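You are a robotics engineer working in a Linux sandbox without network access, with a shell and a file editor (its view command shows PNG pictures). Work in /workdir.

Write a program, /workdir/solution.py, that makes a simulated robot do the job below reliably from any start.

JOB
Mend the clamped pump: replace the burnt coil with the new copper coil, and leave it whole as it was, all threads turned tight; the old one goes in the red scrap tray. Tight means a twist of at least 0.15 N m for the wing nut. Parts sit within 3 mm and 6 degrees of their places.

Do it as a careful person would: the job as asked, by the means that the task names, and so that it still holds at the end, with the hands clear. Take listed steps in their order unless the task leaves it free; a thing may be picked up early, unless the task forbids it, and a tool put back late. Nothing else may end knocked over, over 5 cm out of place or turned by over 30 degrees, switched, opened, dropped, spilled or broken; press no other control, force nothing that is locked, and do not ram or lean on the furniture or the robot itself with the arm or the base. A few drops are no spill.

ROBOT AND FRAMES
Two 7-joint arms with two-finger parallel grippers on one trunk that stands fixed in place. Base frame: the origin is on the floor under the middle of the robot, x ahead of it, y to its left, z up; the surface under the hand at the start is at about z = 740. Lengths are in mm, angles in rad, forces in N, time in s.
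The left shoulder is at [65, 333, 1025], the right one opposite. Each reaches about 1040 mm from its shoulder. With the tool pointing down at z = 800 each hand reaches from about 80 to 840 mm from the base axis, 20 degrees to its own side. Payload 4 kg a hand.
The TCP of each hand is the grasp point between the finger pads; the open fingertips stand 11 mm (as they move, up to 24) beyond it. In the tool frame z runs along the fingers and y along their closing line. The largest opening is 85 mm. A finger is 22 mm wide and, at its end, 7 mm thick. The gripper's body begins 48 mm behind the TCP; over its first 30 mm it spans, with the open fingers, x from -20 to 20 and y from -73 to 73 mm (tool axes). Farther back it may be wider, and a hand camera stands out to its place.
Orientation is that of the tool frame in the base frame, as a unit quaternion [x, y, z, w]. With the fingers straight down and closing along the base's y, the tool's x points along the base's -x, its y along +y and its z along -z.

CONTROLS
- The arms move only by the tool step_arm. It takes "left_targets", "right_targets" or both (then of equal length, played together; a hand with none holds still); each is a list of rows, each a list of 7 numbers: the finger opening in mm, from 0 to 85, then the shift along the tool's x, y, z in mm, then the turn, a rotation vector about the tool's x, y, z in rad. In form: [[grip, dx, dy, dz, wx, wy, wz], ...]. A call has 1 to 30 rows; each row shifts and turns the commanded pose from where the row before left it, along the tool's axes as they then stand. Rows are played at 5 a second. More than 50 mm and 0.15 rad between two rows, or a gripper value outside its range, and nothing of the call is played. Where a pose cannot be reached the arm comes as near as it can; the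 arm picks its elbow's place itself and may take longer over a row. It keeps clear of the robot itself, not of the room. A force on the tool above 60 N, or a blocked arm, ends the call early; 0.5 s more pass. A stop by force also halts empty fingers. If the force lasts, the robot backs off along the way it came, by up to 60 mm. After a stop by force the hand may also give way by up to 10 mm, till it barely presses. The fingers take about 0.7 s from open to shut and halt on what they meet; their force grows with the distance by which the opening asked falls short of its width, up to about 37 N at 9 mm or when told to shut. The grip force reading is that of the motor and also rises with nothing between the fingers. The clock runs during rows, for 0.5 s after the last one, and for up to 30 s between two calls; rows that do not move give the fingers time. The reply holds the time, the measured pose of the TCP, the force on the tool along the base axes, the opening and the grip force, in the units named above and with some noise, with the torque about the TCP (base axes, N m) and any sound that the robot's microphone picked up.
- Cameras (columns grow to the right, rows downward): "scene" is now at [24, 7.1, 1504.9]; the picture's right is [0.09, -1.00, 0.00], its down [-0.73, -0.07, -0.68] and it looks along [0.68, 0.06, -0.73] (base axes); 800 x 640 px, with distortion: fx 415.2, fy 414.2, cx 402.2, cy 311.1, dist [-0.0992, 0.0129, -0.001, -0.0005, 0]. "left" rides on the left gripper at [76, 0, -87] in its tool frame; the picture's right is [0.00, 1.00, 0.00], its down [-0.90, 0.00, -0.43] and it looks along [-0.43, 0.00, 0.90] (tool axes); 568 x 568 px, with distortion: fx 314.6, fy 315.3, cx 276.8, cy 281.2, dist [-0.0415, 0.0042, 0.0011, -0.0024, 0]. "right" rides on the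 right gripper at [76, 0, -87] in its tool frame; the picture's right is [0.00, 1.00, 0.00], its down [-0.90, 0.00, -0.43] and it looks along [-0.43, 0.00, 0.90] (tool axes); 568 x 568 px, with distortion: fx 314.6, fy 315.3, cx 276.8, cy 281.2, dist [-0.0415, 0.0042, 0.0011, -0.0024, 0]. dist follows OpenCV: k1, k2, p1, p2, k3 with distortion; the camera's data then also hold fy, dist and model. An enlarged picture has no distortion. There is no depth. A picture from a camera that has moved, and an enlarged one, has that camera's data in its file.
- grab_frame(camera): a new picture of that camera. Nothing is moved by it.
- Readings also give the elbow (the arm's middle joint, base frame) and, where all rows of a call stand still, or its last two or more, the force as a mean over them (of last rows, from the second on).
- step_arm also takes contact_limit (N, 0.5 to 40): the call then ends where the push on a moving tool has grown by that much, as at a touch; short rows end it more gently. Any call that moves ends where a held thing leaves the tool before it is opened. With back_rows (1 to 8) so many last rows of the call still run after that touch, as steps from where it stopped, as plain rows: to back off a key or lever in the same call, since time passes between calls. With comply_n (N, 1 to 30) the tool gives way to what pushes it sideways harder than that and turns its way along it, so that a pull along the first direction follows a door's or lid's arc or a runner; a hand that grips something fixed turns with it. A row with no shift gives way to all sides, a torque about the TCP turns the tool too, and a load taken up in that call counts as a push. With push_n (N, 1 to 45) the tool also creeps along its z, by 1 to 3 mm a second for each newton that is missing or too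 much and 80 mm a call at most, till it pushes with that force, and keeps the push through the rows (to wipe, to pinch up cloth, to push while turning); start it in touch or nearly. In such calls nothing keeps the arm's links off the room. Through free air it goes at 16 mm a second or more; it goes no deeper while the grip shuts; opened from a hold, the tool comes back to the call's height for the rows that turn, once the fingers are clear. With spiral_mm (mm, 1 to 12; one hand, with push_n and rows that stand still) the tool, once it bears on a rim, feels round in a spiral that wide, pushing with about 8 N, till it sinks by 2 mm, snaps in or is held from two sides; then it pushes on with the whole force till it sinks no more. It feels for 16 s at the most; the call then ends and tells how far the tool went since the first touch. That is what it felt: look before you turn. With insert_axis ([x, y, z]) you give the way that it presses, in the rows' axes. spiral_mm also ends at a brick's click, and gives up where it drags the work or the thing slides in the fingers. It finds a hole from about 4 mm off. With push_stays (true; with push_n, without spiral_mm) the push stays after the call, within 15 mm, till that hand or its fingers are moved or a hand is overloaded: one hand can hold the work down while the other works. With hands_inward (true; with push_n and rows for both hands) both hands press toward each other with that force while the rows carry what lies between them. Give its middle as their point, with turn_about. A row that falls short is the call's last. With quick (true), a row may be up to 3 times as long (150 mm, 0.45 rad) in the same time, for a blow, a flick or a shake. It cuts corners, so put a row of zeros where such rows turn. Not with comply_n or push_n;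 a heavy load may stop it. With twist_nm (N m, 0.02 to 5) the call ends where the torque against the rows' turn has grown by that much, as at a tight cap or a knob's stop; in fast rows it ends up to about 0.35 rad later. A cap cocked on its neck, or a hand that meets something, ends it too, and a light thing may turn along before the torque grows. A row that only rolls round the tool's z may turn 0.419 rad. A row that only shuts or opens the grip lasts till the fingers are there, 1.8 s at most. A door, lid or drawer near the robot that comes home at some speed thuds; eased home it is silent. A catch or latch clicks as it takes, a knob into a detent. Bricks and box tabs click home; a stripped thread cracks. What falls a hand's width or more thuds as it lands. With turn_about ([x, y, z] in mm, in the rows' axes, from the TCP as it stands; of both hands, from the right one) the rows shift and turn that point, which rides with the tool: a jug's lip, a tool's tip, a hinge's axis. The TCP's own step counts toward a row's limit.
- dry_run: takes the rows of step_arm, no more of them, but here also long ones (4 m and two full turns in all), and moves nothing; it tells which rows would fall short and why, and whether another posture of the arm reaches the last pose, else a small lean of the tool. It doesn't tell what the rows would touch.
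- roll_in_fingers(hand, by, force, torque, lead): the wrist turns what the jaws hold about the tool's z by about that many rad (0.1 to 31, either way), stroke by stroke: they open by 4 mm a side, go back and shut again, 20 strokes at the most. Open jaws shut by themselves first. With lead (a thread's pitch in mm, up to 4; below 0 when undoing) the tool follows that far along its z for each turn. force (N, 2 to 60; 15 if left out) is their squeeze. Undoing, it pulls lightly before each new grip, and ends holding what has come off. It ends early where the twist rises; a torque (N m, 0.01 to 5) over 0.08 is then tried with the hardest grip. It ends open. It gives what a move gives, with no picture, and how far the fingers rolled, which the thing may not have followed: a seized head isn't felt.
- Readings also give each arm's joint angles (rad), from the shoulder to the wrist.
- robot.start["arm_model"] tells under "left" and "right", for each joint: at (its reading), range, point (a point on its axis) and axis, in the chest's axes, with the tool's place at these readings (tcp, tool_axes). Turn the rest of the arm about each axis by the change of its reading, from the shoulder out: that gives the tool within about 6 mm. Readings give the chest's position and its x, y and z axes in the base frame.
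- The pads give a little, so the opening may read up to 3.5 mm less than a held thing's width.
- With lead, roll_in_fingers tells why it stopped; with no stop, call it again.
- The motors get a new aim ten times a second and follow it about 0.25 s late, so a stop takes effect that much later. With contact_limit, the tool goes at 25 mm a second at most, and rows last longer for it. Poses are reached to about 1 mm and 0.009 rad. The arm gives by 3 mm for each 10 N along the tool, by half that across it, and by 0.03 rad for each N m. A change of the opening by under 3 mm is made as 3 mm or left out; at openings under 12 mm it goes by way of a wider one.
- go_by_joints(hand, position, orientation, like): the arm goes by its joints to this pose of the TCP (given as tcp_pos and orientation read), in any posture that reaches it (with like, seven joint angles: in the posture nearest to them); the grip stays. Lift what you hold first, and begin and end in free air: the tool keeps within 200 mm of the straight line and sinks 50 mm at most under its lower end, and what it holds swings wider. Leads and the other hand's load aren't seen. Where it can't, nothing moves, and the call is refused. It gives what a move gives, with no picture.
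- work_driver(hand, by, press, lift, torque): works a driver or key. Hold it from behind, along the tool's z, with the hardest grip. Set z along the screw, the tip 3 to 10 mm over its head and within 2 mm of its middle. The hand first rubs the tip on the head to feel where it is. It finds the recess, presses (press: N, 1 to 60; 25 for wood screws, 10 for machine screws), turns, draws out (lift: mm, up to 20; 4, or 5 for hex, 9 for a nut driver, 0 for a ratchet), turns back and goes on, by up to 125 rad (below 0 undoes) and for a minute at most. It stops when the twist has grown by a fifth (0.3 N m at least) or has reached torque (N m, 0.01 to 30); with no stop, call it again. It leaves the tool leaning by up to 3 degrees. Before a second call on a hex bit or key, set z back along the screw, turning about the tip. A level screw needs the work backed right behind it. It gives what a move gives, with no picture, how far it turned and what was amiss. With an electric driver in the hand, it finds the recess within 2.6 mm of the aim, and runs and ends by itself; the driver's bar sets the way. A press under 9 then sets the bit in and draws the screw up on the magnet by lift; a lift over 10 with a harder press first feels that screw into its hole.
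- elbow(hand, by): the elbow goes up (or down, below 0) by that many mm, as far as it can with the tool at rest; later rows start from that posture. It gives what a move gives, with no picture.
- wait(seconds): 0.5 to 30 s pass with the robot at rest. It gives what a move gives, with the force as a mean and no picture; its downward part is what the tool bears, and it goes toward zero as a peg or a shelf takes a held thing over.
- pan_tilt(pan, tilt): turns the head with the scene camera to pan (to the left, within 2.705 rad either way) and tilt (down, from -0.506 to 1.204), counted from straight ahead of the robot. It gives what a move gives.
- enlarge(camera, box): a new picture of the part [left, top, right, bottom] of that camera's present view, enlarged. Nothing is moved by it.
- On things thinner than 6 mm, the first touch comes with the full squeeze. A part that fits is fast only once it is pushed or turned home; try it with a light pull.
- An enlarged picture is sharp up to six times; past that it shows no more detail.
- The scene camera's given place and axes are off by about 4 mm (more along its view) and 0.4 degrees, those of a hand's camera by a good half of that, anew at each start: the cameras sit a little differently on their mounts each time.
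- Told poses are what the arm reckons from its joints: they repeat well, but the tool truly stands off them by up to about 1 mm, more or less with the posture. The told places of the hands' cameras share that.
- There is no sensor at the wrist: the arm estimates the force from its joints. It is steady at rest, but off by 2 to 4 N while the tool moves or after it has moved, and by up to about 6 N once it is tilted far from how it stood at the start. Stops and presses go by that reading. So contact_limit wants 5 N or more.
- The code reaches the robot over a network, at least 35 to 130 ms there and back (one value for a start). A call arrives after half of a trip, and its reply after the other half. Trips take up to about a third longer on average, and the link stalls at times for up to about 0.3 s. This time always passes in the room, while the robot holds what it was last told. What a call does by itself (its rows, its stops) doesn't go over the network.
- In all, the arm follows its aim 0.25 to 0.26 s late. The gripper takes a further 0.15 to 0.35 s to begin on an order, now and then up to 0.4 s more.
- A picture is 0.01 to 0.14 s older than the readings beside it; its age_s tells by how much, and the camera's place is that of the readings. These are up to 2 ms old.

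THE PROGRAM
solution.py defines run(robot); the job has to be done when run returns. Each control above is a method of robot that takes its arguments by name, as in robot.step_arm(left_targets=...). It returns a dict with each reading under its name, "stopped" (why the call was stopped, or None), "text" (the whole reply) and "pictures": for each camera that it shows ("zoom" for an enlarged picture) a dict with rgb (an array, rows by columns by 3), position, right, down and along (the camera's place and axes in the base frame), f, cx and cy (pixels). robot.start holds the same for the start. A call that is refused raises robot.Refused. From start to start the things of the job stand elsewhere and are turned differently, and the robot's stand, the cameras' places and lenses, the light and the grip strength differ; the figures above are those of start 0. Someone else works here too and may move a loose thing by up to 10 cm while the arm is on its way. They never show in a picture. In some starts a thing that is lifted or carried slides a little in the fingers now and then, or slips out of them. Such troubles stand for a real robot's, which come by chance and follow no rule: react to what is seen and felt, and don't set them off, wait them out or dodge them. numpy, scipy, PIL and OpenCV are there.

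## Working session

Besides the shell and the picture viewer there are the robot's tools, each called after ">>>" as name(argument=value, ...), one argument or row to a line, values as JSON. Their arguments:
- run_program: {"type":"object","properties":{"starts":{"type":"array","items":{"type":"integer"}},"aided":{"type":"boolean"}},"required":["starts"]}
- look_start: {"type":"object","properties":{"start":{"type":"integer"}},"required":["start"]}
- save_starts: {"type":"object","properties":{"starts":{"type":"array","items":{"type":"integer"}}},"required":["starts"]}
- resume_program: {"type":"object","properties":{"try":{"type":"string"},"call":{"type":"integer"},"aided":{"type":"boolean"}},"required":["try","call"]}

Start 0 reads:
time_s: 0.0
left_tcp_pos: [419.7, 345.0, 1155.7]
left_orientation: [0.0, 1.0, 0.0, 0.001]
left_ft_force: [0.0, 0.0, 0.0]
left_moment: [0.0, 0.0, 0.0]
left_grip_width: 85.3
left_finger_force: 0.1
left_joint angles: [1.063, 0.288, 1.518, 1.419, -0.291, 1.7, -2.726]
left_elbow: [130.9, 226.1, 1426.1]
right_tcp_pos: [373.7, -43.4, 1099.4]
right_orientation: [0.0, 1.0, 0.0, 0.0]
right_ft_force: [0.0, 0.0, 0.0]
right_moment: [0.0, 0.0, 0.0]
right_grip_width: 85.3
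right_finger_force: 0.1
right_joint angles: [0.726, 0.267, -0.014, 1.372, 0.003, 1.501, 2.402]
right_elbow: [147.2, -260.2, 1431.1]
chest position: [-0.1, -0.0, 1024.8]
chest axes: [[1.0, 0.0, 0.0], [0.0, 1.0, 0.0], [0.0, 0.0, 1.0]]
head pan, tilt: [0.089, 0.824]
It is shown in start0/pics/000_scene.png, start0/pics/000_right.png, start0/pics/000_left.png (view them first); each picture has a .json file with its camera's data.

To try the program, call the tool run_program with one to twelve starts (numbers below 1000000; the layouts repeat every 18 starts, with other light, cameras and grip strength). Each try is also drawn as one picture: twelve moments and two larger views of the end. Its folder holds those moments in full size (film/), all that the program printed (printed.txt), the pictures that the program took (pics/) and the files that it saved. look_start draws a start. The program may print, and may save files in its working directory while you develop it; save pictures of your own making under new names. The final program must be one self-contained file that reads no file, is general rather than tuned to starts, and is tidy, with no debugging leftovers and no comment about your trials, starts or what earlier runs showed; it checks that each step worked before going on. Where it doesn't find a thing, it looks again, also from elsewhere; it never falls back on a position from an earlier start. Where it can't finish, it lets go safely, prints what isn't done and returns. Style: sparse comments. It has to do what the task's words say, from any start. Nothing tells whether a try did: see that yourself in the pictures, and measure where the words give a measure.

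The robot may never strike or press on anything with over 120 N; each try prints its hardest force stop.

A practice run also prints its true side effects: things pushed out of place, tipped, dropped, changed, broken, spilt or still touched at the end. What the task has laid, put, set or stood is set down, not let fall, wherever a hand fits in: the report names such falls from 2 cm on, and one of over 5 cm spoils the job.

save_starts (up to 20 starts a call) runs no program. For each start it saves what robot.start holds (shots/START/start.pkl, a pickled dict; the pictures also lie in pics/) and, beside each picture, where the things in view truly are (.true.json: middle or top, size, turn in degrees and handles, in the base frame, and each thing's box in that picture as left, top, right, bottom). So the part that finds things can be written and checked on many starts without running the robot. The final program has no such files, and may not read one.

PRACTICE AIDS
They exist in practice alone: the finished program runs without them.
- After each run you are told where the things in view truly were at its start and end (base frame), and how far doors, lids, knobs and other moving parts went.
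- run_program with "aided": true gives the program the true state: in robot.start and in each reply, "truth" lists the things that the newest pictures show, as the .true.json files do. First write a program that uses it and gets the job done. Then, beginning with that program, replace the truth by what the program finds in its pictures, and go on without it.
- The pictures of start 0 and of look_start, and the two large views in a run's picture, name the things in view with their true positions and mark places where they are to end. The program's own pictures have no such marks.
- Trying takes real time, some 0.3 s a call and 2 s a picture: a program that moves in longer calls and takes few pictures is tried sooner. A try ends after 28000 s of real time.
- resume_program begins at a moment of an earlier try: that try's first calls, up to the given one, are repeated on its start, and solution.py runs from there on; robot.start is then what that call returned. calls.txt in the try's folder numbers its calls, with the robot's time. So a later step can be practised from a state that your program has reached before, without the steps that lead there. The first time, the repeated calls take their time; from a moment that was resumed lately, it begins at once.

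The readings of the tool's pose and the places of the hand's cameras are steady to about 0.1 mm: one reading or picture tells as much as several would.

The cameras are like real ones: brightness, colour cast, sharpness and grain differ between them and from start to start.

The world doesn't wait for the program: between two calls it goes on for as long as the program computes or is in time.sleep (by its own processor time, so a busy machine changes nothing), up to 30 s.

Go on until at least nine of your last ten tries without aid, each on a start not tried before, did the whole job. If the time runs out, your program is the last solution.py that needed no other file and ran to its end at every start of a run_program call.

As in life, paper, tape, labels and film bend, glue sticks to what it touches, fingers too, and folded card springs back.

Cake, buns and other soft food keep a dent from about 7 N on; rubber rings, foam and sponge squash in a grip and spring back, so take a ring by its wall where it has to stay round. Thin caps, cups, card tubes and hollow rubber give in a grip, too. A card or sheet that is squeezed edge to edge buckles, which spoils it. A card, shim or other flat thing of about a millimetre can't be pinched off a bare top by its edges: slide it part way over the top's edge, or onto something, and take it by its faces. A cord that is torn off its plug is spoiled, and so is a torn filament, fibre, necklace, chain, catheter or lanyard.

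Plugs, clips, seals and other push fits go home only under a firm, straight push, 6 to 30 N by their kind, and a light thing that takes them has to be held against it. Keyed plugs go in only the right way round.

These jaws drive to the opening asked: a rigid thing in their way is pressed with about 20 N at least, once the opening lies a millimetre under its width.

```bash
cd /workdir; ls -laR . | head -50; cat start0/pics/*.json; nproc; python3 -c "import cv2, numpy, scipy; print(cv2.__version__, numpy.__version__, scipy.__version__)"
```

```text
.:
total 16
drwxr-xr-x  4 agent agent 4096 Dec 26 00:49 .
drwxr-xr-x 22 root  root  4096 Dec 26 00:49 ..
drwxr-xr-x  2 agent agent 4096 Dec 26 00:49 pics
drwxr-xr-x  3 agent agent 4096 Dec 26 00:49 start0

./pics:
total 8
drwxr-xr-x 2 agent agent 4096 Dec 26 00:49 .
drwxr-xr-x 4 agent agent 4096 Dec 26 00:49 ..

./start0:
total 12
drwxr-xr-x 3 agent agent 4096 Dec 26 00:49 .
drwxr-xr-x 4 agent agent 4096 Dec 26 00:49 ..
drwxr-xr-x 2 agent agent 4096 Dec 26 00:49 pics

./start0/pics:
total 1400
drwxr-xr-x 2 agent agent   4096 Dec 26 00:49 .
drwxr-xr-x 3 agent agent   4096 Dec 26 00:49 ..
-rw-r--r-- 1 agent agent    274 Jan  1  1970 000_left.json
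-rw-r--r-- 1 agent agent 394448 Jan  1  1970 000_left.png
-rw-r--r-- 1 agent agent    272 Jan  1  1970 000_right.json
-rw-r--r-- 1 agent agent 377373 Jan  1  1970 000_right.png
-rw-r--r-- 1 agent agent    270 Jan  1  1970 000_scene.json
-rw-r--r-- 1 agent agent 632044 Jan  1  1970 000_scene.png
{"position": [344.3, 345.2, 1243.1], "right": [0.0005, 1.0, -0.0007], "down": [0.9022, -0.0002, 0.4314], "along": [0.4314, -0.0009, -0.9022], "f": 314.6, "cx": 276.8, "cy": 281.2, "fy": 315.3, "dist": [-0.0415, 0.0042, 0.0011, -0.0024, 0], "model": "radial", "age_s": 0.035}{"position": [298.7, -43.1, 1186.4], "right": [0.0001, 1.0, 0.0003], "down": [0.9025, -0.0002, 0.4307], "along": [0.4307, 0.0002, -0.9025], "f": 314.6, "cx": 276.8, "cy": 281.2, "fy": 315.3, "dist": [-0.0415, 0.0042, 0.0011, -0.0024, 0], "model": "radial", "age_s": 0.046}{"position": [24.0, 7.1, 1504.9], "right": [0.0893, -0.996, 0.0], "down": [-0.7305, -0.0655, -0.6797], "along": [0.677, 0.0607, -0.7335], "f": 415.2, "cx": 402.2, "cy": 311.1, "fy": 414.2, "dist": [-0.0992, 0.0129, -0.001, -0.0005, 0], "model": "radial", "age_s": 0.045}2
4.12.0 2.3.5 1.16.1
```

View /workdir/start0/pics/000_scene.png

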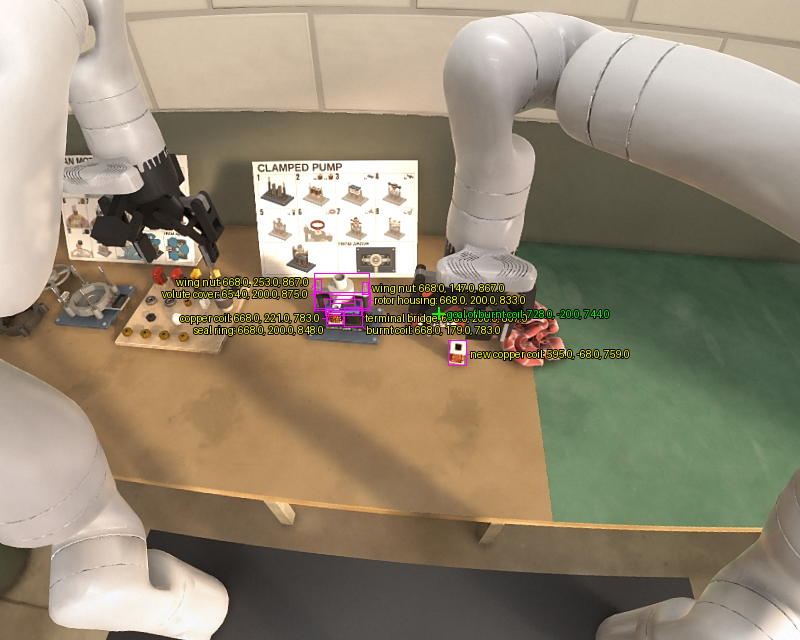

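View /workdir/start0/pics/000_right.png

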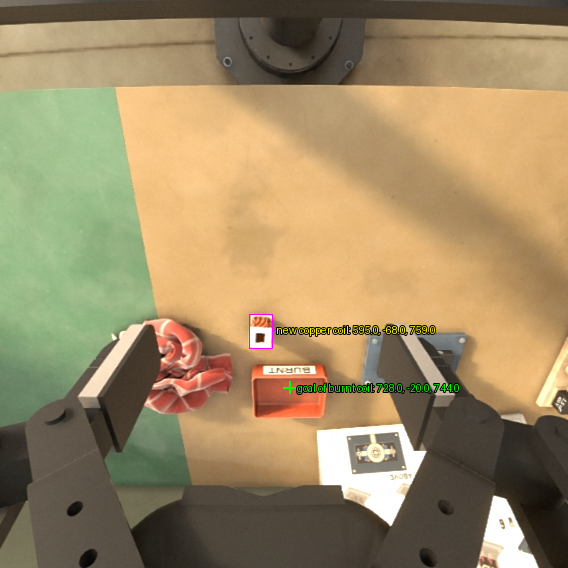

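View /workdir/start0/pics/000_left.png

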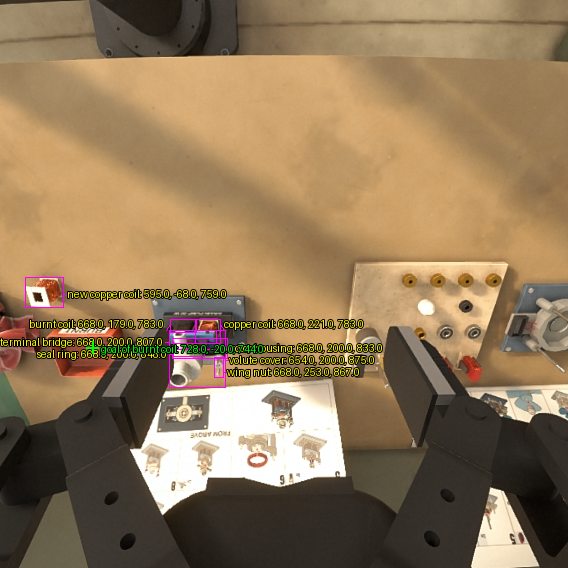

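>>> save_starts(
  starts=[0,1,2,3,4,5,6,7,8,9,10,11,12,13,14,15,16,17],
)

```text
shots/0: start.pkl, pics/000_scene.true.json, pics/000_right.true.json, pics/000_left.true.json
shots/1: start.pkl, pics/000_scene.true.json, pics/000_right.true.json, pics/000_left.true.json
shots/2: start.pkl, pics/000_scene.true.json, pics/000_right.true.json, pics/000_left.true.json
shots/3: start.pkl, pics/000_scene.true.json, pics/000_right.true.json, pics/000_left.true.json
shots/4: start.pkl, pics/000_scene.true.json, pics/000_right.true.json, pics/000_left.true.json
shots/5: start.pkl, pics/000_scene.true.json, pics/000_right.true.json, pics/000_left.true.json
shots/6: start.pkl, pics/000_scene.true.json, pics/000_right.true.json, pics/000_left.true.json
shots/7: start.pkl, pics/000_scene.true.json, pics/000_right.true.json, pics/000_left.true.json
shots/8: start.pkl, pics/000_scene.true.json, pics/000_right.true.json, pics/000_left.true.json
shots/9: start.pkl, pics/000_scene.true.json, pics/000_right.true.json, pics/000_left.true.json
shots/10: start.pkl, pics/000_scene.true.json, pics/000_right.true.json, pics/000_left.true.json
shots/11: start.pkl, pics/000_scene.true.json, pics/000_right.true.json, pics/000_left.true.json
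shots/12: start.pkl, pics/000_scene.true.json, pics/000_right.true.json, pics/000_left.true.json
shots/13: start.pkl, pics/000_scene.true.json, pics/000_right.true.json, pics/000_left.true.json
shots/14: start.pkl, pics/000_scene.true.json, pics/000_right.true.json, pics/000_left.true.json
shots/15: start.pkl, pics/000_scene.true.json, pics/000_right.true.json, pics/000_left.true.json
shots/16: start.pkl, pics/000_scene.true.json, pics/000_right.true.json, pics/000_left.true.json
shots/17: start.pkl, pics/000_scene.true.json, pics/000_right.true.json, pics/000_left.true.json
```

```bash
cd /workdir; ls shots/0 shots/0/pics; cat shots/0/pics/000_scene.true.json; python3 -c "
import pickle
s=pickle.load(open('shots/0/start.pkl','rb'))
for k,v in s.items():
    if k=='pictures':
        for c,p in v.items(): print(c,{a:(b if a!='rgb' else b.shape) for a,b in p.items()})
    else: print(k,':',v)
"
```

```text
shots/0:
pics
start.pkl

shots/0/pics:
000_left.json
000_left.png
000_left.true.json
000_right.json
000_right.png
000_right.true.json
000_scene.json
000_scene.png
000_scene.true.json
{"time_s": 0.0, "things": [{"name": "copper coil", "centre": [668.0, 221.0, 783.0], "size": [34.0, 38.0, 38.0], "yaw": -90.0, "tilt": 0, "foot_top_z": [764.0, 802.0], "box": [326, 312, 343, 324]}, {"name": "new copper coil", "centre": [595.0, -68.0, 759.0], "size": [34.0, 38.0, 38.0], "yaw": -94.0, "tilt": 0, "foot_top_z": [740.0, 778.0], "box": [448, 340, 466, 365]}, {"name": "terminal bridge", "centre": [668.0, 200.0, 807.0], "size": [76.0, 46.0, 9.0], "yaw": -90.0, "tilt": 0, "foot_top_z": [802.0, 811.0], "box": [325, 299, 361, 315]}, {"name": "rotor housing", "centre": [668.0, 200.0, 833.0], "size": [124.0, 56.0, 39.0], "yaw": -90.0, "tilt": 0, "foot_top_z": [813.0, 852.0], "box": [315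, 292, 370, 308]}, {"name": "seal ring", "centre": [668.0, 200.0, 848.0], "size": [53.0, 53.0, 8.0], "yaw": -90.0, "tilt": 0, "foot_top_z": [844.0, 852.0], "box": [330, 295, 354, 303]}, {"name": "volute cover", "centre": [654.0, 200.0, 875.0], "size": [124.0, 84.0, 46.0], "yaw": -90.0, "tilt": 0, "foot_top_z": [852.0, 898.0], "box": [314, 273, 369, 310]}, {"name": "wing nut", "centre": [668.0, 253.0, 867.0], "size": [14.0, 31.0, 18.0], "yaw": -90.0, "tilt": 0, "foot_top_z": [858.0, 876.0], "box": [315, 279, 321, 291]}, {"name": "wing nut", "centre": [668.0, 147.0, 867.0], "size": [14.0, 31.0, 18.0], "yaw": -90.0, "tilt": 0, "foot_top_z": [858.0, 876.0], "box": [362, 282, 368, 294]}, {"name": "burnt coil", "centre": [668.0, 179.0, 783.0], "size": [34.0, 38.0, 38.0], "yaw": -90.0, "tilt": 0, "foot_top_z": [764.0, 802.0], "box": [344, 307, 362, 326]}, {"name": "red scrap tray", "top": [728.0, -20.0, 744.0], "size": [120.0, 90.0], "yaw": -90.0}]}stopped : None
text : time_s: 0.0
left_tcp_pos: [419.7, 345.0, 1155.7]
left_orientation: [0.0, 1.0, 0.0, 0.001]
left_ft_force: [0.0, 0.0, 0.0]
left_moment: [0.0, 0.0, 0.0]
left_grip_width: 85.3
left_finger_force: 0.1
left_joint angles: [1.063, 0.288, 1.518, 1.419, -0.291, 1.7, -2.726]
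left_elbow: [130.9, 226.1, 1426.1]
right_tcp_pos: [373.7, -43.4, 1099.4]
right_orientation: [0.0, 1.0, 0.0, 0.0]
right_ft_force: [0.0, 0.0, 0.0]
right_moment: [0.0, 0.0, 0.0]
right_grip_width: 85.3
right_finger_force: 0.1
right_joint angles: [0.726, 0.267, -0.014, 1.372, 0.003, 1.501, 2.402]
right_elbow: [147.2, -260.2, 1431.1]
chest position: [-0.1, -0.0, 1024.8]
chest axes: [[1.0, 0.0, 0.0], [0.0, 1.0, 0.0], [0.0, 0.0, 1.0]]
head pan, tilt: [0.089, 0.824]
time_s : 0.0
left_tcp_pos : [419.7, 345.0, 1155.7]
left_orientation : [0.0, 1.0, 0.0, 0.001]
left_ft_force : [0.0, 0.0, 0.0]
left_moment : [0.0, 0.0, 0.0]
left_grip_width : 85.3
left_finger_force : 0.1
left_joint angles : [1.063, 0.288, 1.518, 1.419, -0.291, 1.7, -2.726]
left_elbow : [130.9, 226.1, 1426.1]
right_tcp_pos : [373.7, -43.4, 1099.4]
right_orientation : [0.0, 1.0, 0.0, 0.0]
right_ft_force : [0.0, 0.0, 0.0]
right_moment : [0.0, 0.0, 0.0]
right_grip_width : 85.3
right_finger_force : 0.1
right_joint angles : [0.726, 0.267, -0.014, 1.372, 0.003, 1.501, 2.402]
right_elbow : [147.2, -260.2, 1431.1]
chest position : [-0.1, -0.0, 1024.8]
chest axes : [[1.0, 0.0, 0.0], [0.0, 1.0, 0.0], [0.0, 0.0, 1.0]]
head pan, tilt : [0.089, 0.824]
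scene {'position': array([  24. ,    7.1, 1504.9]), 'right': array([ 0.0893, -0.996 ,  0.    ]), 'down': array([-0.7305, -0.0655, -0.6797]), 'along': array([ 0.677 ,  0.0607, -0.7335]), 'f': 415.2, 'cx': 402.2, 'cy': 311.1, 'fy': 414.2, 'dist': array([-0.0992,  0.0129, -0.001 , -0.0005,  0.    ]), 'model': 'radial', 'age_s': 0.045, 'rgb': (640, 800, 3)}
right {'position': array([ 298.7,  -43.1, 1186.4]), 'right': array([1.e-04, 1.e+00, 3.e-04]), 'down': array([ 9.025e-01, -2.000e-04,  4.307e-01]), 'along': array([ 4.307e-01,  2.000e-04, -9.025e-01]), 'f': 314.6, 'cx': 276.8, 'cy': 281.2, 'fy': 315.3, 'dist': array([-0.0415,  0.0042,  0.0011, -0.0024,  0.    ]), 'model': 'radial', 'age_s': 0.046, 'rgb': (568, 568, 3)}
left {'position': array([ 344.3,  345.2, 1243.1]), 'right': array([ 5.e-04,  1.e+00, -7.e-04]), 'down': array([ 9.022e-01, -2.000e-04,  4.314e-01]), 'along': array([ 4.314e-01, -9.000e-04, -9.022e-01]), 'f': 314.6, 'cx': 276.8, 'cy': 281.2, 'fy': 315.3, 'dist': array([-0.0415,  0.0042,  0.0011, -0.0024,  0.    ]), 'model': 'radial', 'age_s': 0.035, 'rgb': (568, 568, 3)}
arm_model : {'left': {'at': [1.06221, 0.28868, 1.51826, 1.41965, -0.29217, 1.69978, -2.72638], 'range': [[-3.05433, 3.05433], [-2.19911, 2.19911], [-3.05433, 3.05433], [0.03491, 2.53073], [-3.05433, 3.05433], [-2.04204, 2.04204], [-3.05433, 3.05433]], 'point': [[60.0, 330.0, -128.4], [64.7, 332.6, 0.0], [99.4, 283.4, 201.7], [131.3, 225.6, 401.5], [323.1, 303.4, 426.7], [419.3, 345.6, 440.4], [419.6, 345.3, 273.0]], 'axis': [[0.0, 0.0, -1.0], [0.8734, 0.487, 0.0], [0.1387, -0.2487, 0.9586], [-0.4203, 0.8617, 0.2844], [0.9074, 0.3998, 0.1295], [-0.4031, 0.9152, -0.0012], [0.0012, -0.0008, -1.0]], 'slides': [False, False, False, False, False, False, False], 'tcp': [419.7, 345.2, 130.9], 'tool_axes':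 [[-1.0, 0.0004, -0.0012], [0.0004, 1.0, -0.0008], [0.0012, -0.0008, -1.0]]}, 'right': {'at': [0.72658, 0.26756, -0.01396, 1.37183, 0.00384, 1.50168, 2.40122], 'range': [[-3.05433, 3.05433], [-2.19911, 2.19911], [-3.05433, 3.05433], [0.03491, 2.53073], [-3.05433, 3.05433], [-2.04204, 2.04204], [-3.05433, 3.05433]], 'point': [[60.0, -330.0, -128.4], [63.6, -334.0, 0.0], [109.4, -301.8, 202.9], [146.6, -260.2, 405.8], [295.9, -115.2, 391.6], [373.8, -43.8, 384.3], [373.7, -43.7, 216.8]], 'axis': [[0.0, 0.0, 1.0], [-0.6643, 0.7475, 0.0], [-0.1976, -0.1756, -0.9644], [-0.6743, 0.7385, 0.0037], [-0.7366, -0.6729, 0.0686], [-0.6745, 0.7383, -0.0001], [-0.0005, -0.0002, 1.0]], 'slides': [False, False, False, False, False, False, False], 'tcp': [373.8, -43.6, 74.8], 'tool_axes': [[-1.0, 0.0001, -0.0005], [0.0001, 1.0, 0.0002], [0.0005, 0.0002, -1.0]]}}
```

```bash
cd /workdir; python3 -c "
import json,pickle
for s in range(18):
    st=pickle.load(open(f'shots/{s}/start.pkl','rb'))
    d={}
    for c in ['scene','left','right']:
        for t in json.load(open(f'shots/{s}/pics/000_{c}.true.json'))['things']:
            d[(t['name'],tuple(t.get('centre',t.get('top'))))]=t
    print('---',s, st['left_tcp_pos'],st['right_tcp_pos'],st['head pan, tilt'], st['chest position'])
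    for (n,c),t in d.items(): print('   ',n,c,t['size'],t['yaw'],t.get('foot_top_z'))
"
python3 -c "
from PIL import Image
for k in range(3):
    W=Image.new('RGB',(2400,1280))
    for i in range(6):
        W.paste(Image.open(f'/workdir/shots/{k*6+i}/pics/000_scene.png'),((i%3)*800,(i//3)*640))
    W.save(f'/tmp/m{k}.png')
"
```

```text
--- 0 [419.7, 345.0, 1155.7] [373.7, -43.4, 1099.4] [0.089, 0.824] [-0.1, -0.0, 1024.8]
    copper coil (668.0, 221.0, 783.0) [34.0, 38.0, 38.0] -90.0 [764.0, 802.0]
    new copper coil (595.0, -68.0, 759.0) [34.0, 38.0, 38.0] -94.0 [740.0, 778.0]
    terminal bridge (668.0, 200.0, 807.0) [76.0, 46.0, 9.0] -90.0 [802.0, 811.0]
    rotor housing (668.0, 200.0, 833.0) [124.0, 56.0, 39.0] -90.0 [813.0, 852.0]
    seal ring (668.0, 200.0, 848.0) [53.0, 53.0, 8.0] -90.0 [844.0, 852.0]
    volute cover (654.0, 200.0, 875.0) [124.0, 84.0, 46.0] -90.0 [852.0, 898.0]
    wing nut (668.0, 253.0, 867.0) [14.0, 31.0, 18.0] -90.0 [858.0, 876.0]
    wing nut (668.0, 147.0, 867.0) [14.0, 31.0, 18.0] -90.0 [858.0, 876.0]
    burnt coil (668.0, 179.0, 783.0) [34.0, 38.0, 38.0] -90.0 [764.0, 802.0]
    red scrap tray (728.0, -20.0, 744.0) [120.0, 90.0] -90.0 None
--- 1 [414.0, 351.9, 1133.2] [448.6, -100.5, 1077.1] [-0.115, 0.984] [-0.0, -0.1, 1024.7]
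    copper coil (668.0, 221.0, 783.0) [34.0, 38.0, 38.0] -90.0 [764.0, 802.0]
    new copper coil (742.0, 215.0, 759.0) [34.0, 38.0, 38.0] -90.0 [740.0, 778.0]
    terminal bridge (668.0, 200.0, 807.0) [76.0, 46.0, 9.0] -90.0 [802.0, 811.0]
    rotor housing (668.0, 200.0, 833.0) [124.0, 56.0, 39.0] -90.0 [813.0, 852.0]
    seal ring (668.0, 200.0, 848.0) [53.0, 53.0, 8.0] -90.0 [844.0, 852.0]
    volute cover (654.0, 200.0, 875.0) [124.0, 84.0, 46.0] -90.0 [852.0, 898.0]
    wing nut (668.0, 253.0, 867.0) [14.0, 31.0, 18.0] -90.0 [858.0, 876.0]
    wing nut (668.0, 147.0, 867.0) [14.0, 31.0, 18.0] -90.0 [858.0, 876.0]
    burnt coil (668.0, 179.0, 783.0) [34.0, 38.0, 38.0] -90.0 [764.0, 802.0]
    red scrap tray (621.0, -23.0, 744.0) [120.0, 90.0] 93.0 None
    red scrap tray (621.0, -23.0, 757.0) [130.0, 100.0, 35.0] 93.0 [740.0, 775.0]Traceback (most recent call last):
  File "<string>", line 10, in <module>
    for (n,c),t in d.items(): print('   ',n,c,t['size'],t['yaw'],t.get('foot_top_z'))
                                              ~^^^^^^^^
KeyError: 'size'
```

View /tmp/m0.png

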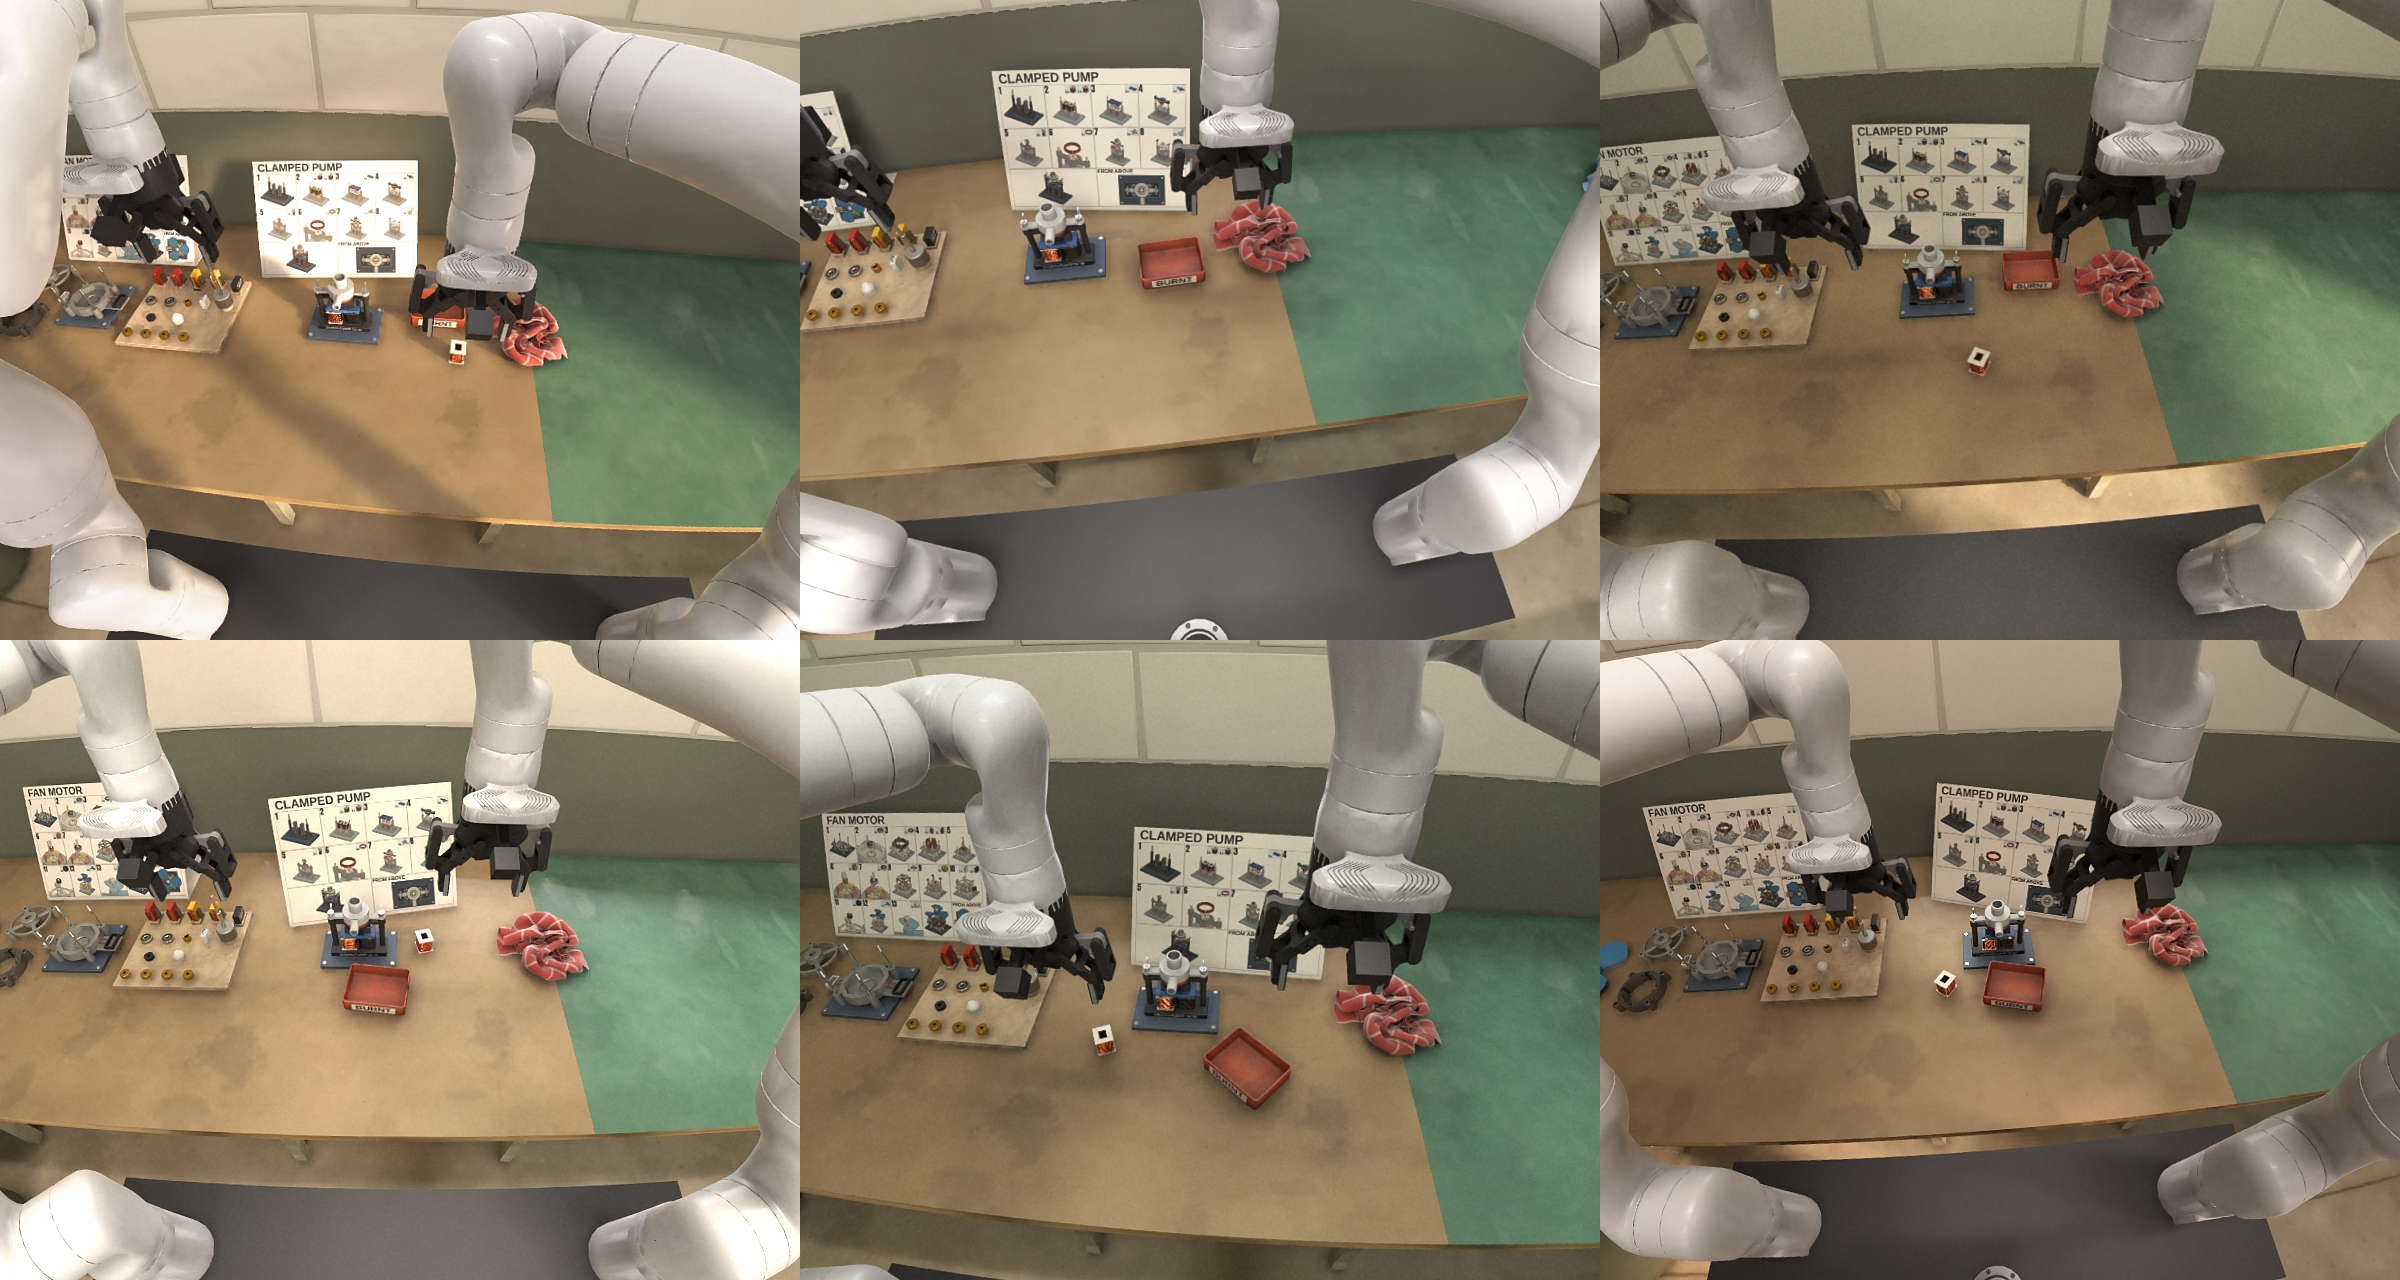

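```bash
cd /workdir; python3 -c "
import json,pickle
for s in range(18):
    st=pickle.load(open(f'shots/{s}/start.pkl','rb'))
    d={}
    for c in ['scene','left','right']:
        for t in json.load(open(f'shots/{s}/pics/000_{c}.true.json'))['things']:
            d[(t['name'],tuple(t.get('centre',t.get('top',[]))))]=t
    print('---',s, st['left_tcp_pos'],st['right_tcp_pos'],st['head pan, tilt'])
    for (n,c),t in d.items():
        if 'size' not in t: print('  ??',t)
        elif n in('new copper coil','burnt coil','rotor housing') or (n=='red scrap tray' and 'top' in t): print('   ',n,c,t['yaw'],end=';')
        elif n=='wing nut': print(' nut',t['yaw'],end=';')
    print()
"

```

```text
--- 0 [419.7, 345.0, 1155.7] [373.7, -43.4, 1099.4] [0.089, 0.824]
    new copper coil (595.0, -68.0, 759.0) -94.0;    rotor housing (668.0, 200.0, 833.0) -90.0; nut -90.0; nut -90.0;    burnt coil (668.0, 179.0, 783.0) -90.0;    red scrap tray (728.0, -20.0, 744.0) -90.0;
--- 1 [414.0, 351.9, 1133.2] [448.6, -100.5, 1077.1] [-0.115, 0.984]
    new copper coil (742.0, 215.0, 759.0) -90.0;    rotor housing (668.0, 200.0, 833.0) -90.0; nut -90.0; nut -90.0;    burnt coil (668.0, 179.0, 783.0) -90.0;    red scrap tray (621.0, -23.0, 744.0) 93.0;  ?? {'name': 'shop towel', 'centre': [668.0, -227.0, 759.0], 'corners': [[776.0, -258.0, 751.0], [732.0, -131.0, 744.0], [580.0, -201.0, 760.0], [611.0, -323.0, 743.0]], 'top_z': 799.0, 'own_corners': [[641.0, -194.0, 741.0], [611.0, -323.0, 743.0], [745.0, -273.0, 741.0], [655.0, -124.0, 741.0]], 'lies_open': 0.18, 'box': [131, 287, 263, 398]}

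--- 2 [414.6, 199.9, 1120.6] [350.2, -137.5, 1181.9] [-0.061, 0.894]
    new copper coil (479.0, 10.0, 759.0) 64.0;    rotor housing (668.0, 100.0, 833.0) -90.0; nut -90.0; nut -90.0;    burnt coil (668.0, 79.0, 783.0) -90.0;    red scrap tray (728.0, -120.0, 744.0) -90.0;
--- 3 [457.4, 292.6, 1111.7] [449.0, -100.5, 1131.9] [0.002, 0.869]
    new copper coil (682.0, -48.0, 759.0) -75.0;    rotor housing (668.0, 100.0, 833.0) -90.0; nut -90.0; nut -90.0;    burnt coil (668.0, 79.0, 783.0) -90.0;    red scrap tray (547.0, 54.0, 744.0) -97.0;
--- 4 [411.5, 204.4, 1076.7] [363.9, -94.8, 1169.3] [0.07, 0.756]
    new copper coil (571.0, 229.0, 759.0) 112.0;    rotor housing (668.0, 100.0, 833.0) -90.0; nut -90.0; nut -90.0;    burnt coil (668.0, 79.0, 783.0) -90.0;    red scrap tray (531.0, -41.0, 744.0) 48.0;
--- 5 [435.0, 149.9, 1080.5] [339.3, -161.7, 1169.1] [-0.079, 0.909]
    new copper coil (515.0, 75.0, 759.0) 54.0;    rotor housing (618.0, -50.0, 833.0) -90.0; nut -90.0; nut -90.0;    burnt coil (618.0, -71.0, 783.0) -90.0;    red scrap tray (498.0, -80.0, 744.0) -104.0;
--- 6 [397.0, 232.1, 1129.2] [431.7, -156.6, 1077.0] [0.126, 0.949]
    new copper coil (520.0, -96.0, 759.0) 2.0;    rotor housing (668.0, 100.0, 833.0) -90.0; nut -90.0; nut -90.0;    burnt coil (668.0, 79.0, 783.0) -90.0;    red scrap tray (667.0, -74.0, 744.0) -15.0;  ?? {'name': 'shop towel', 'centre': [668.0, -327.0, 759.0], 'corners': [[776.0, -358.0, 751.0], [732.0, -231.0, 744.0], [580.0, -301.0, 760.0], [611.0, -423.0, 743.0]], 'top_z': 799.0, 'own_corners': [[641.0, -294.0, 741.0], [611.0, -423.0, 743.0], [745.0, -373.0, 741.0], [655.0, -224.0, 741.0]], 'lies_open': 0.18, 'box': [108, 293, 238, 399]}

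--- 7 [401.9, 223.1, 1165.5] [430.8, -160.0, 1124.8] [-0.096, 0.829]
    new copper coil (593.0, 218.0, 759.0) -4.0;    rotor housing (618.0, 50.0, 833.0) -90.0; nut -90.0; nut -90.0;    burnt coil (618.0, 29.0, 783.0) -90.0;    red scrap tray (611.0, -171.0, 744.0) -157.0;
--- 8 [390.6, 242.9, 1124.7] [442.8, -123.6, 1092.3] [0.164, 0.887]
    new copper coil (479.0, 5.0, 759.0) -59.0;    rotor housing (618.0, 150.0, 833.0) -90.0; nut -90.0; nut -90.0;    burnt coil (618.0, 129.0, 783.0) -90.0;    red scrap tray (678.0, -70.0, 744.0) -90.0;  ?? {'name': 'shop towel', 'centre': [618.0, -277.0, 759.0], 'corners': [[726.0, -308.0, 751.0], [682.0, -181.0, 744.0], [530.0, -251.0, 760.0], [561.0, -373.0, 743.0]], 'top_z': 799.0, 'own_corners': [[591.0, -244.0, 741.0], [561.0, -373.0, 743.0], [695.0, -323.0, 741.0], [605.0, -174.0, 741.0]], 'lies_open': 0.18, 'box': [112, 254, 247, 369]}

--- 9 [459.6, 289.8, 1090.4] [366.4, -82.9, 1159.4] [-0.094, 0.916]
    new copper coil (493.0, 77.0, 759.0) -71.0;    rotor housing (668.0, 100.0, 833.0) -90.0; nut -90.0; nut -90.0;    burnt coil (668.0, 79.0, 783.0) -90.0;    red scrap tray (728.0, -120.0, 744.0) -90.0;
--- 10 [451.4, 302.6, 1111.6] [359.7, -108.8, 1156.1] [-0.113, 0.867]
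    new copper coil (527.0, 126.0, 759.0) -168.0;    rotor housing (668.0, 100.0, 833.0) -90.0; nut -90.0; nut -90.0;    burnt coil (668.0, 79.0, 783.0) -90.0;    red scrap tray (728.0, -120.0, 744.0) -90.0;
--- 11 [432.5, 329.0, 1136.1] [372.8, -50.8, 1053.4] [-0.021, 0.902]
    new copper coil (481.0, -155.0, 759.0) -32.0;    rotor housing (618.0, 150.0, 833.0) -90.0; nut -90.0; nut -90.0;    burnt coil (618.0, 129.0, 783.0) -90.0;    red scrap tray (643.0, -6.0, 744.0) 91.0;  ?? {'name': 'shop towel', 'centre': [618.0, -277.0, 759.0], 'corners': [[726.0, -308.0, 751.0], [682.0, -181.0, 744.0], [530.0, -251.0, 760.0], [561.0, -373.0, 743.0]], 'top_z': 799.0, 'own_corners': [[591.0, -244.0, 741.0], [561.0, -373.0, 743.0], [695.0, -323.0, 741.0], [605.0, -174.0, 741.0]], 'lies_open': 0.18, 'box': [66, 310, 203, 415]}

--- 12 [362.2, 101.8, 1154.3] [426.2, -172.5, 1081.4] [-0.134, 0.899]
    new copper coil (518.0, 50.0, 759.0) 31.0;    rotor housing (668.0, 0.0, 833.0) -90.0; nut -90.0; nut -90.0;    burnt coil (668.0, -21.0, 783.0) -90.0;    red scrap tray (728.0, -220.0, 744.0) -90.0;
--- 13 [400.7, 225.5, 1103.6] [443.6, -121.1, 1079.9] [-0.166, 0.89]
    new copper coil (496.0, -211.0, 759.0) 74.0;    rotor housing (618.0, 50.0, 833.0) -90.0; nut -90.0; nut -90.0;    burnt coil (618.0, 29.0, 783.0) -90.0;    red scrap tray (683.0, -106.0, 744.0) -75.0;  ?? {'name': 'shop towel', 'centre': [618.0, -377.0, 759.0], 'corners': [[726.0, -408.0, 751.0], [682.0, -281.0, 744.0], [530.0, -351.0, 760.0], [561.0, -473.0, 743.0]], 'top_z': 799.0, 'own_corners': [[591.0, -344.0, 741.0], [561.0, -473.0, 743.0], [695.0, -423.0, 741.0], [605.0, -274.0, 741.0]], 'lies_open': 0.18, 'box': [43, 257, 183, 374]}

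--- 14 [406.5, 215.7, 1151.5] [435.2, -149.6, 1096.2] [0.117, 0.815]
    new copper coil (552.0, 54.0, 759.0) -162.0;    rotor housing (668.0, 100.0, 833.0) -90.0; nut -90.0; nut -90.0;    burnt coil (668.0, 79.0, 783.0) -90.0;    red scrap tray (627.0, -134.0, 744.0) -115.0;  ?? {'name': 'shop towel', 'centre': [668.0, -327.0, 759.0], 'corners': [[776.0, -358.0, 751.0], [732.0, -231.0, 744.0], [580.0, -301.0, 760.0], [611.0, -423.0, 743.0]], 'top_z': 799.0, 'own_corners': [[641.0, -294.0, 741.0], [611.0, -423.0, 743.0], [745.0, -373.0, 741.0], [655.0, -224.0, 741.0]], 'lies_open': 0.18, 'box': [110, 288, 236, 392]}

--- 15 [400.9, 225.6, 1167.4] [355.1, -123.2, 1160.7] [-0.168, 0.939]
    new copper coil (608.0, -240.0, 759.0) -86.0;    rotor housing (618.0, 50.0, 833.0) -90.0; nut -90.0; nut -90.0;    burnt coil (618.0, 29.0, 783.0) -90.0;    red scrap tray (488.0, 14.0, 744.0) 114.0;
--- 16 [341.2, 307.8, 1173.7] [373.4, -47.2, 1053.4] [0.033, 0.6]
    new copper coil (755.0, 398.0, 759.0) -29.0;    rotor housing (718.0, 250.0, 833.0) -90.0; nut -90.0; nut -90.0;    burnt coil (718.0, 229.0, 783.0) -90.0;    red scrap tray (726.0, 51.0, 744.0) -19.0;
--- 17 [421.1, 185.1, 1109.8] [439.5, -135.5, 1079.6] [0.098, 0.902]
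    new copper coil (475.0, 110.0, 759.0) 66.0;    rotor housing (618.0, 50.0, 833.0) -90.0; nut -90.0; nut -90.0;    burnt coil (618.0, 29.0, 783.0) -90.0;    red scrap tray (672.0, -111.0, 744.0) 120.0;  ?? {'name': 'shop towel', 'centre': [618.0, -377.0, 759.0], 'corners': [[726.0, -408.0, 751.0], [682.0, -281.0, 744.0], [530.0, -351.0, 760.0], [561.0, -473.0, 743.0]], 'top_z': 799.0, 'own_corners': [[591.0, -344.0, 741.0], [561.0, -473.0, 743.0], [695.0, -423.0, 741.0], [605.0, -274.0, 741.0]], 'lies_open': 0.18, 'box': [54, 258, 192, 369]}
```

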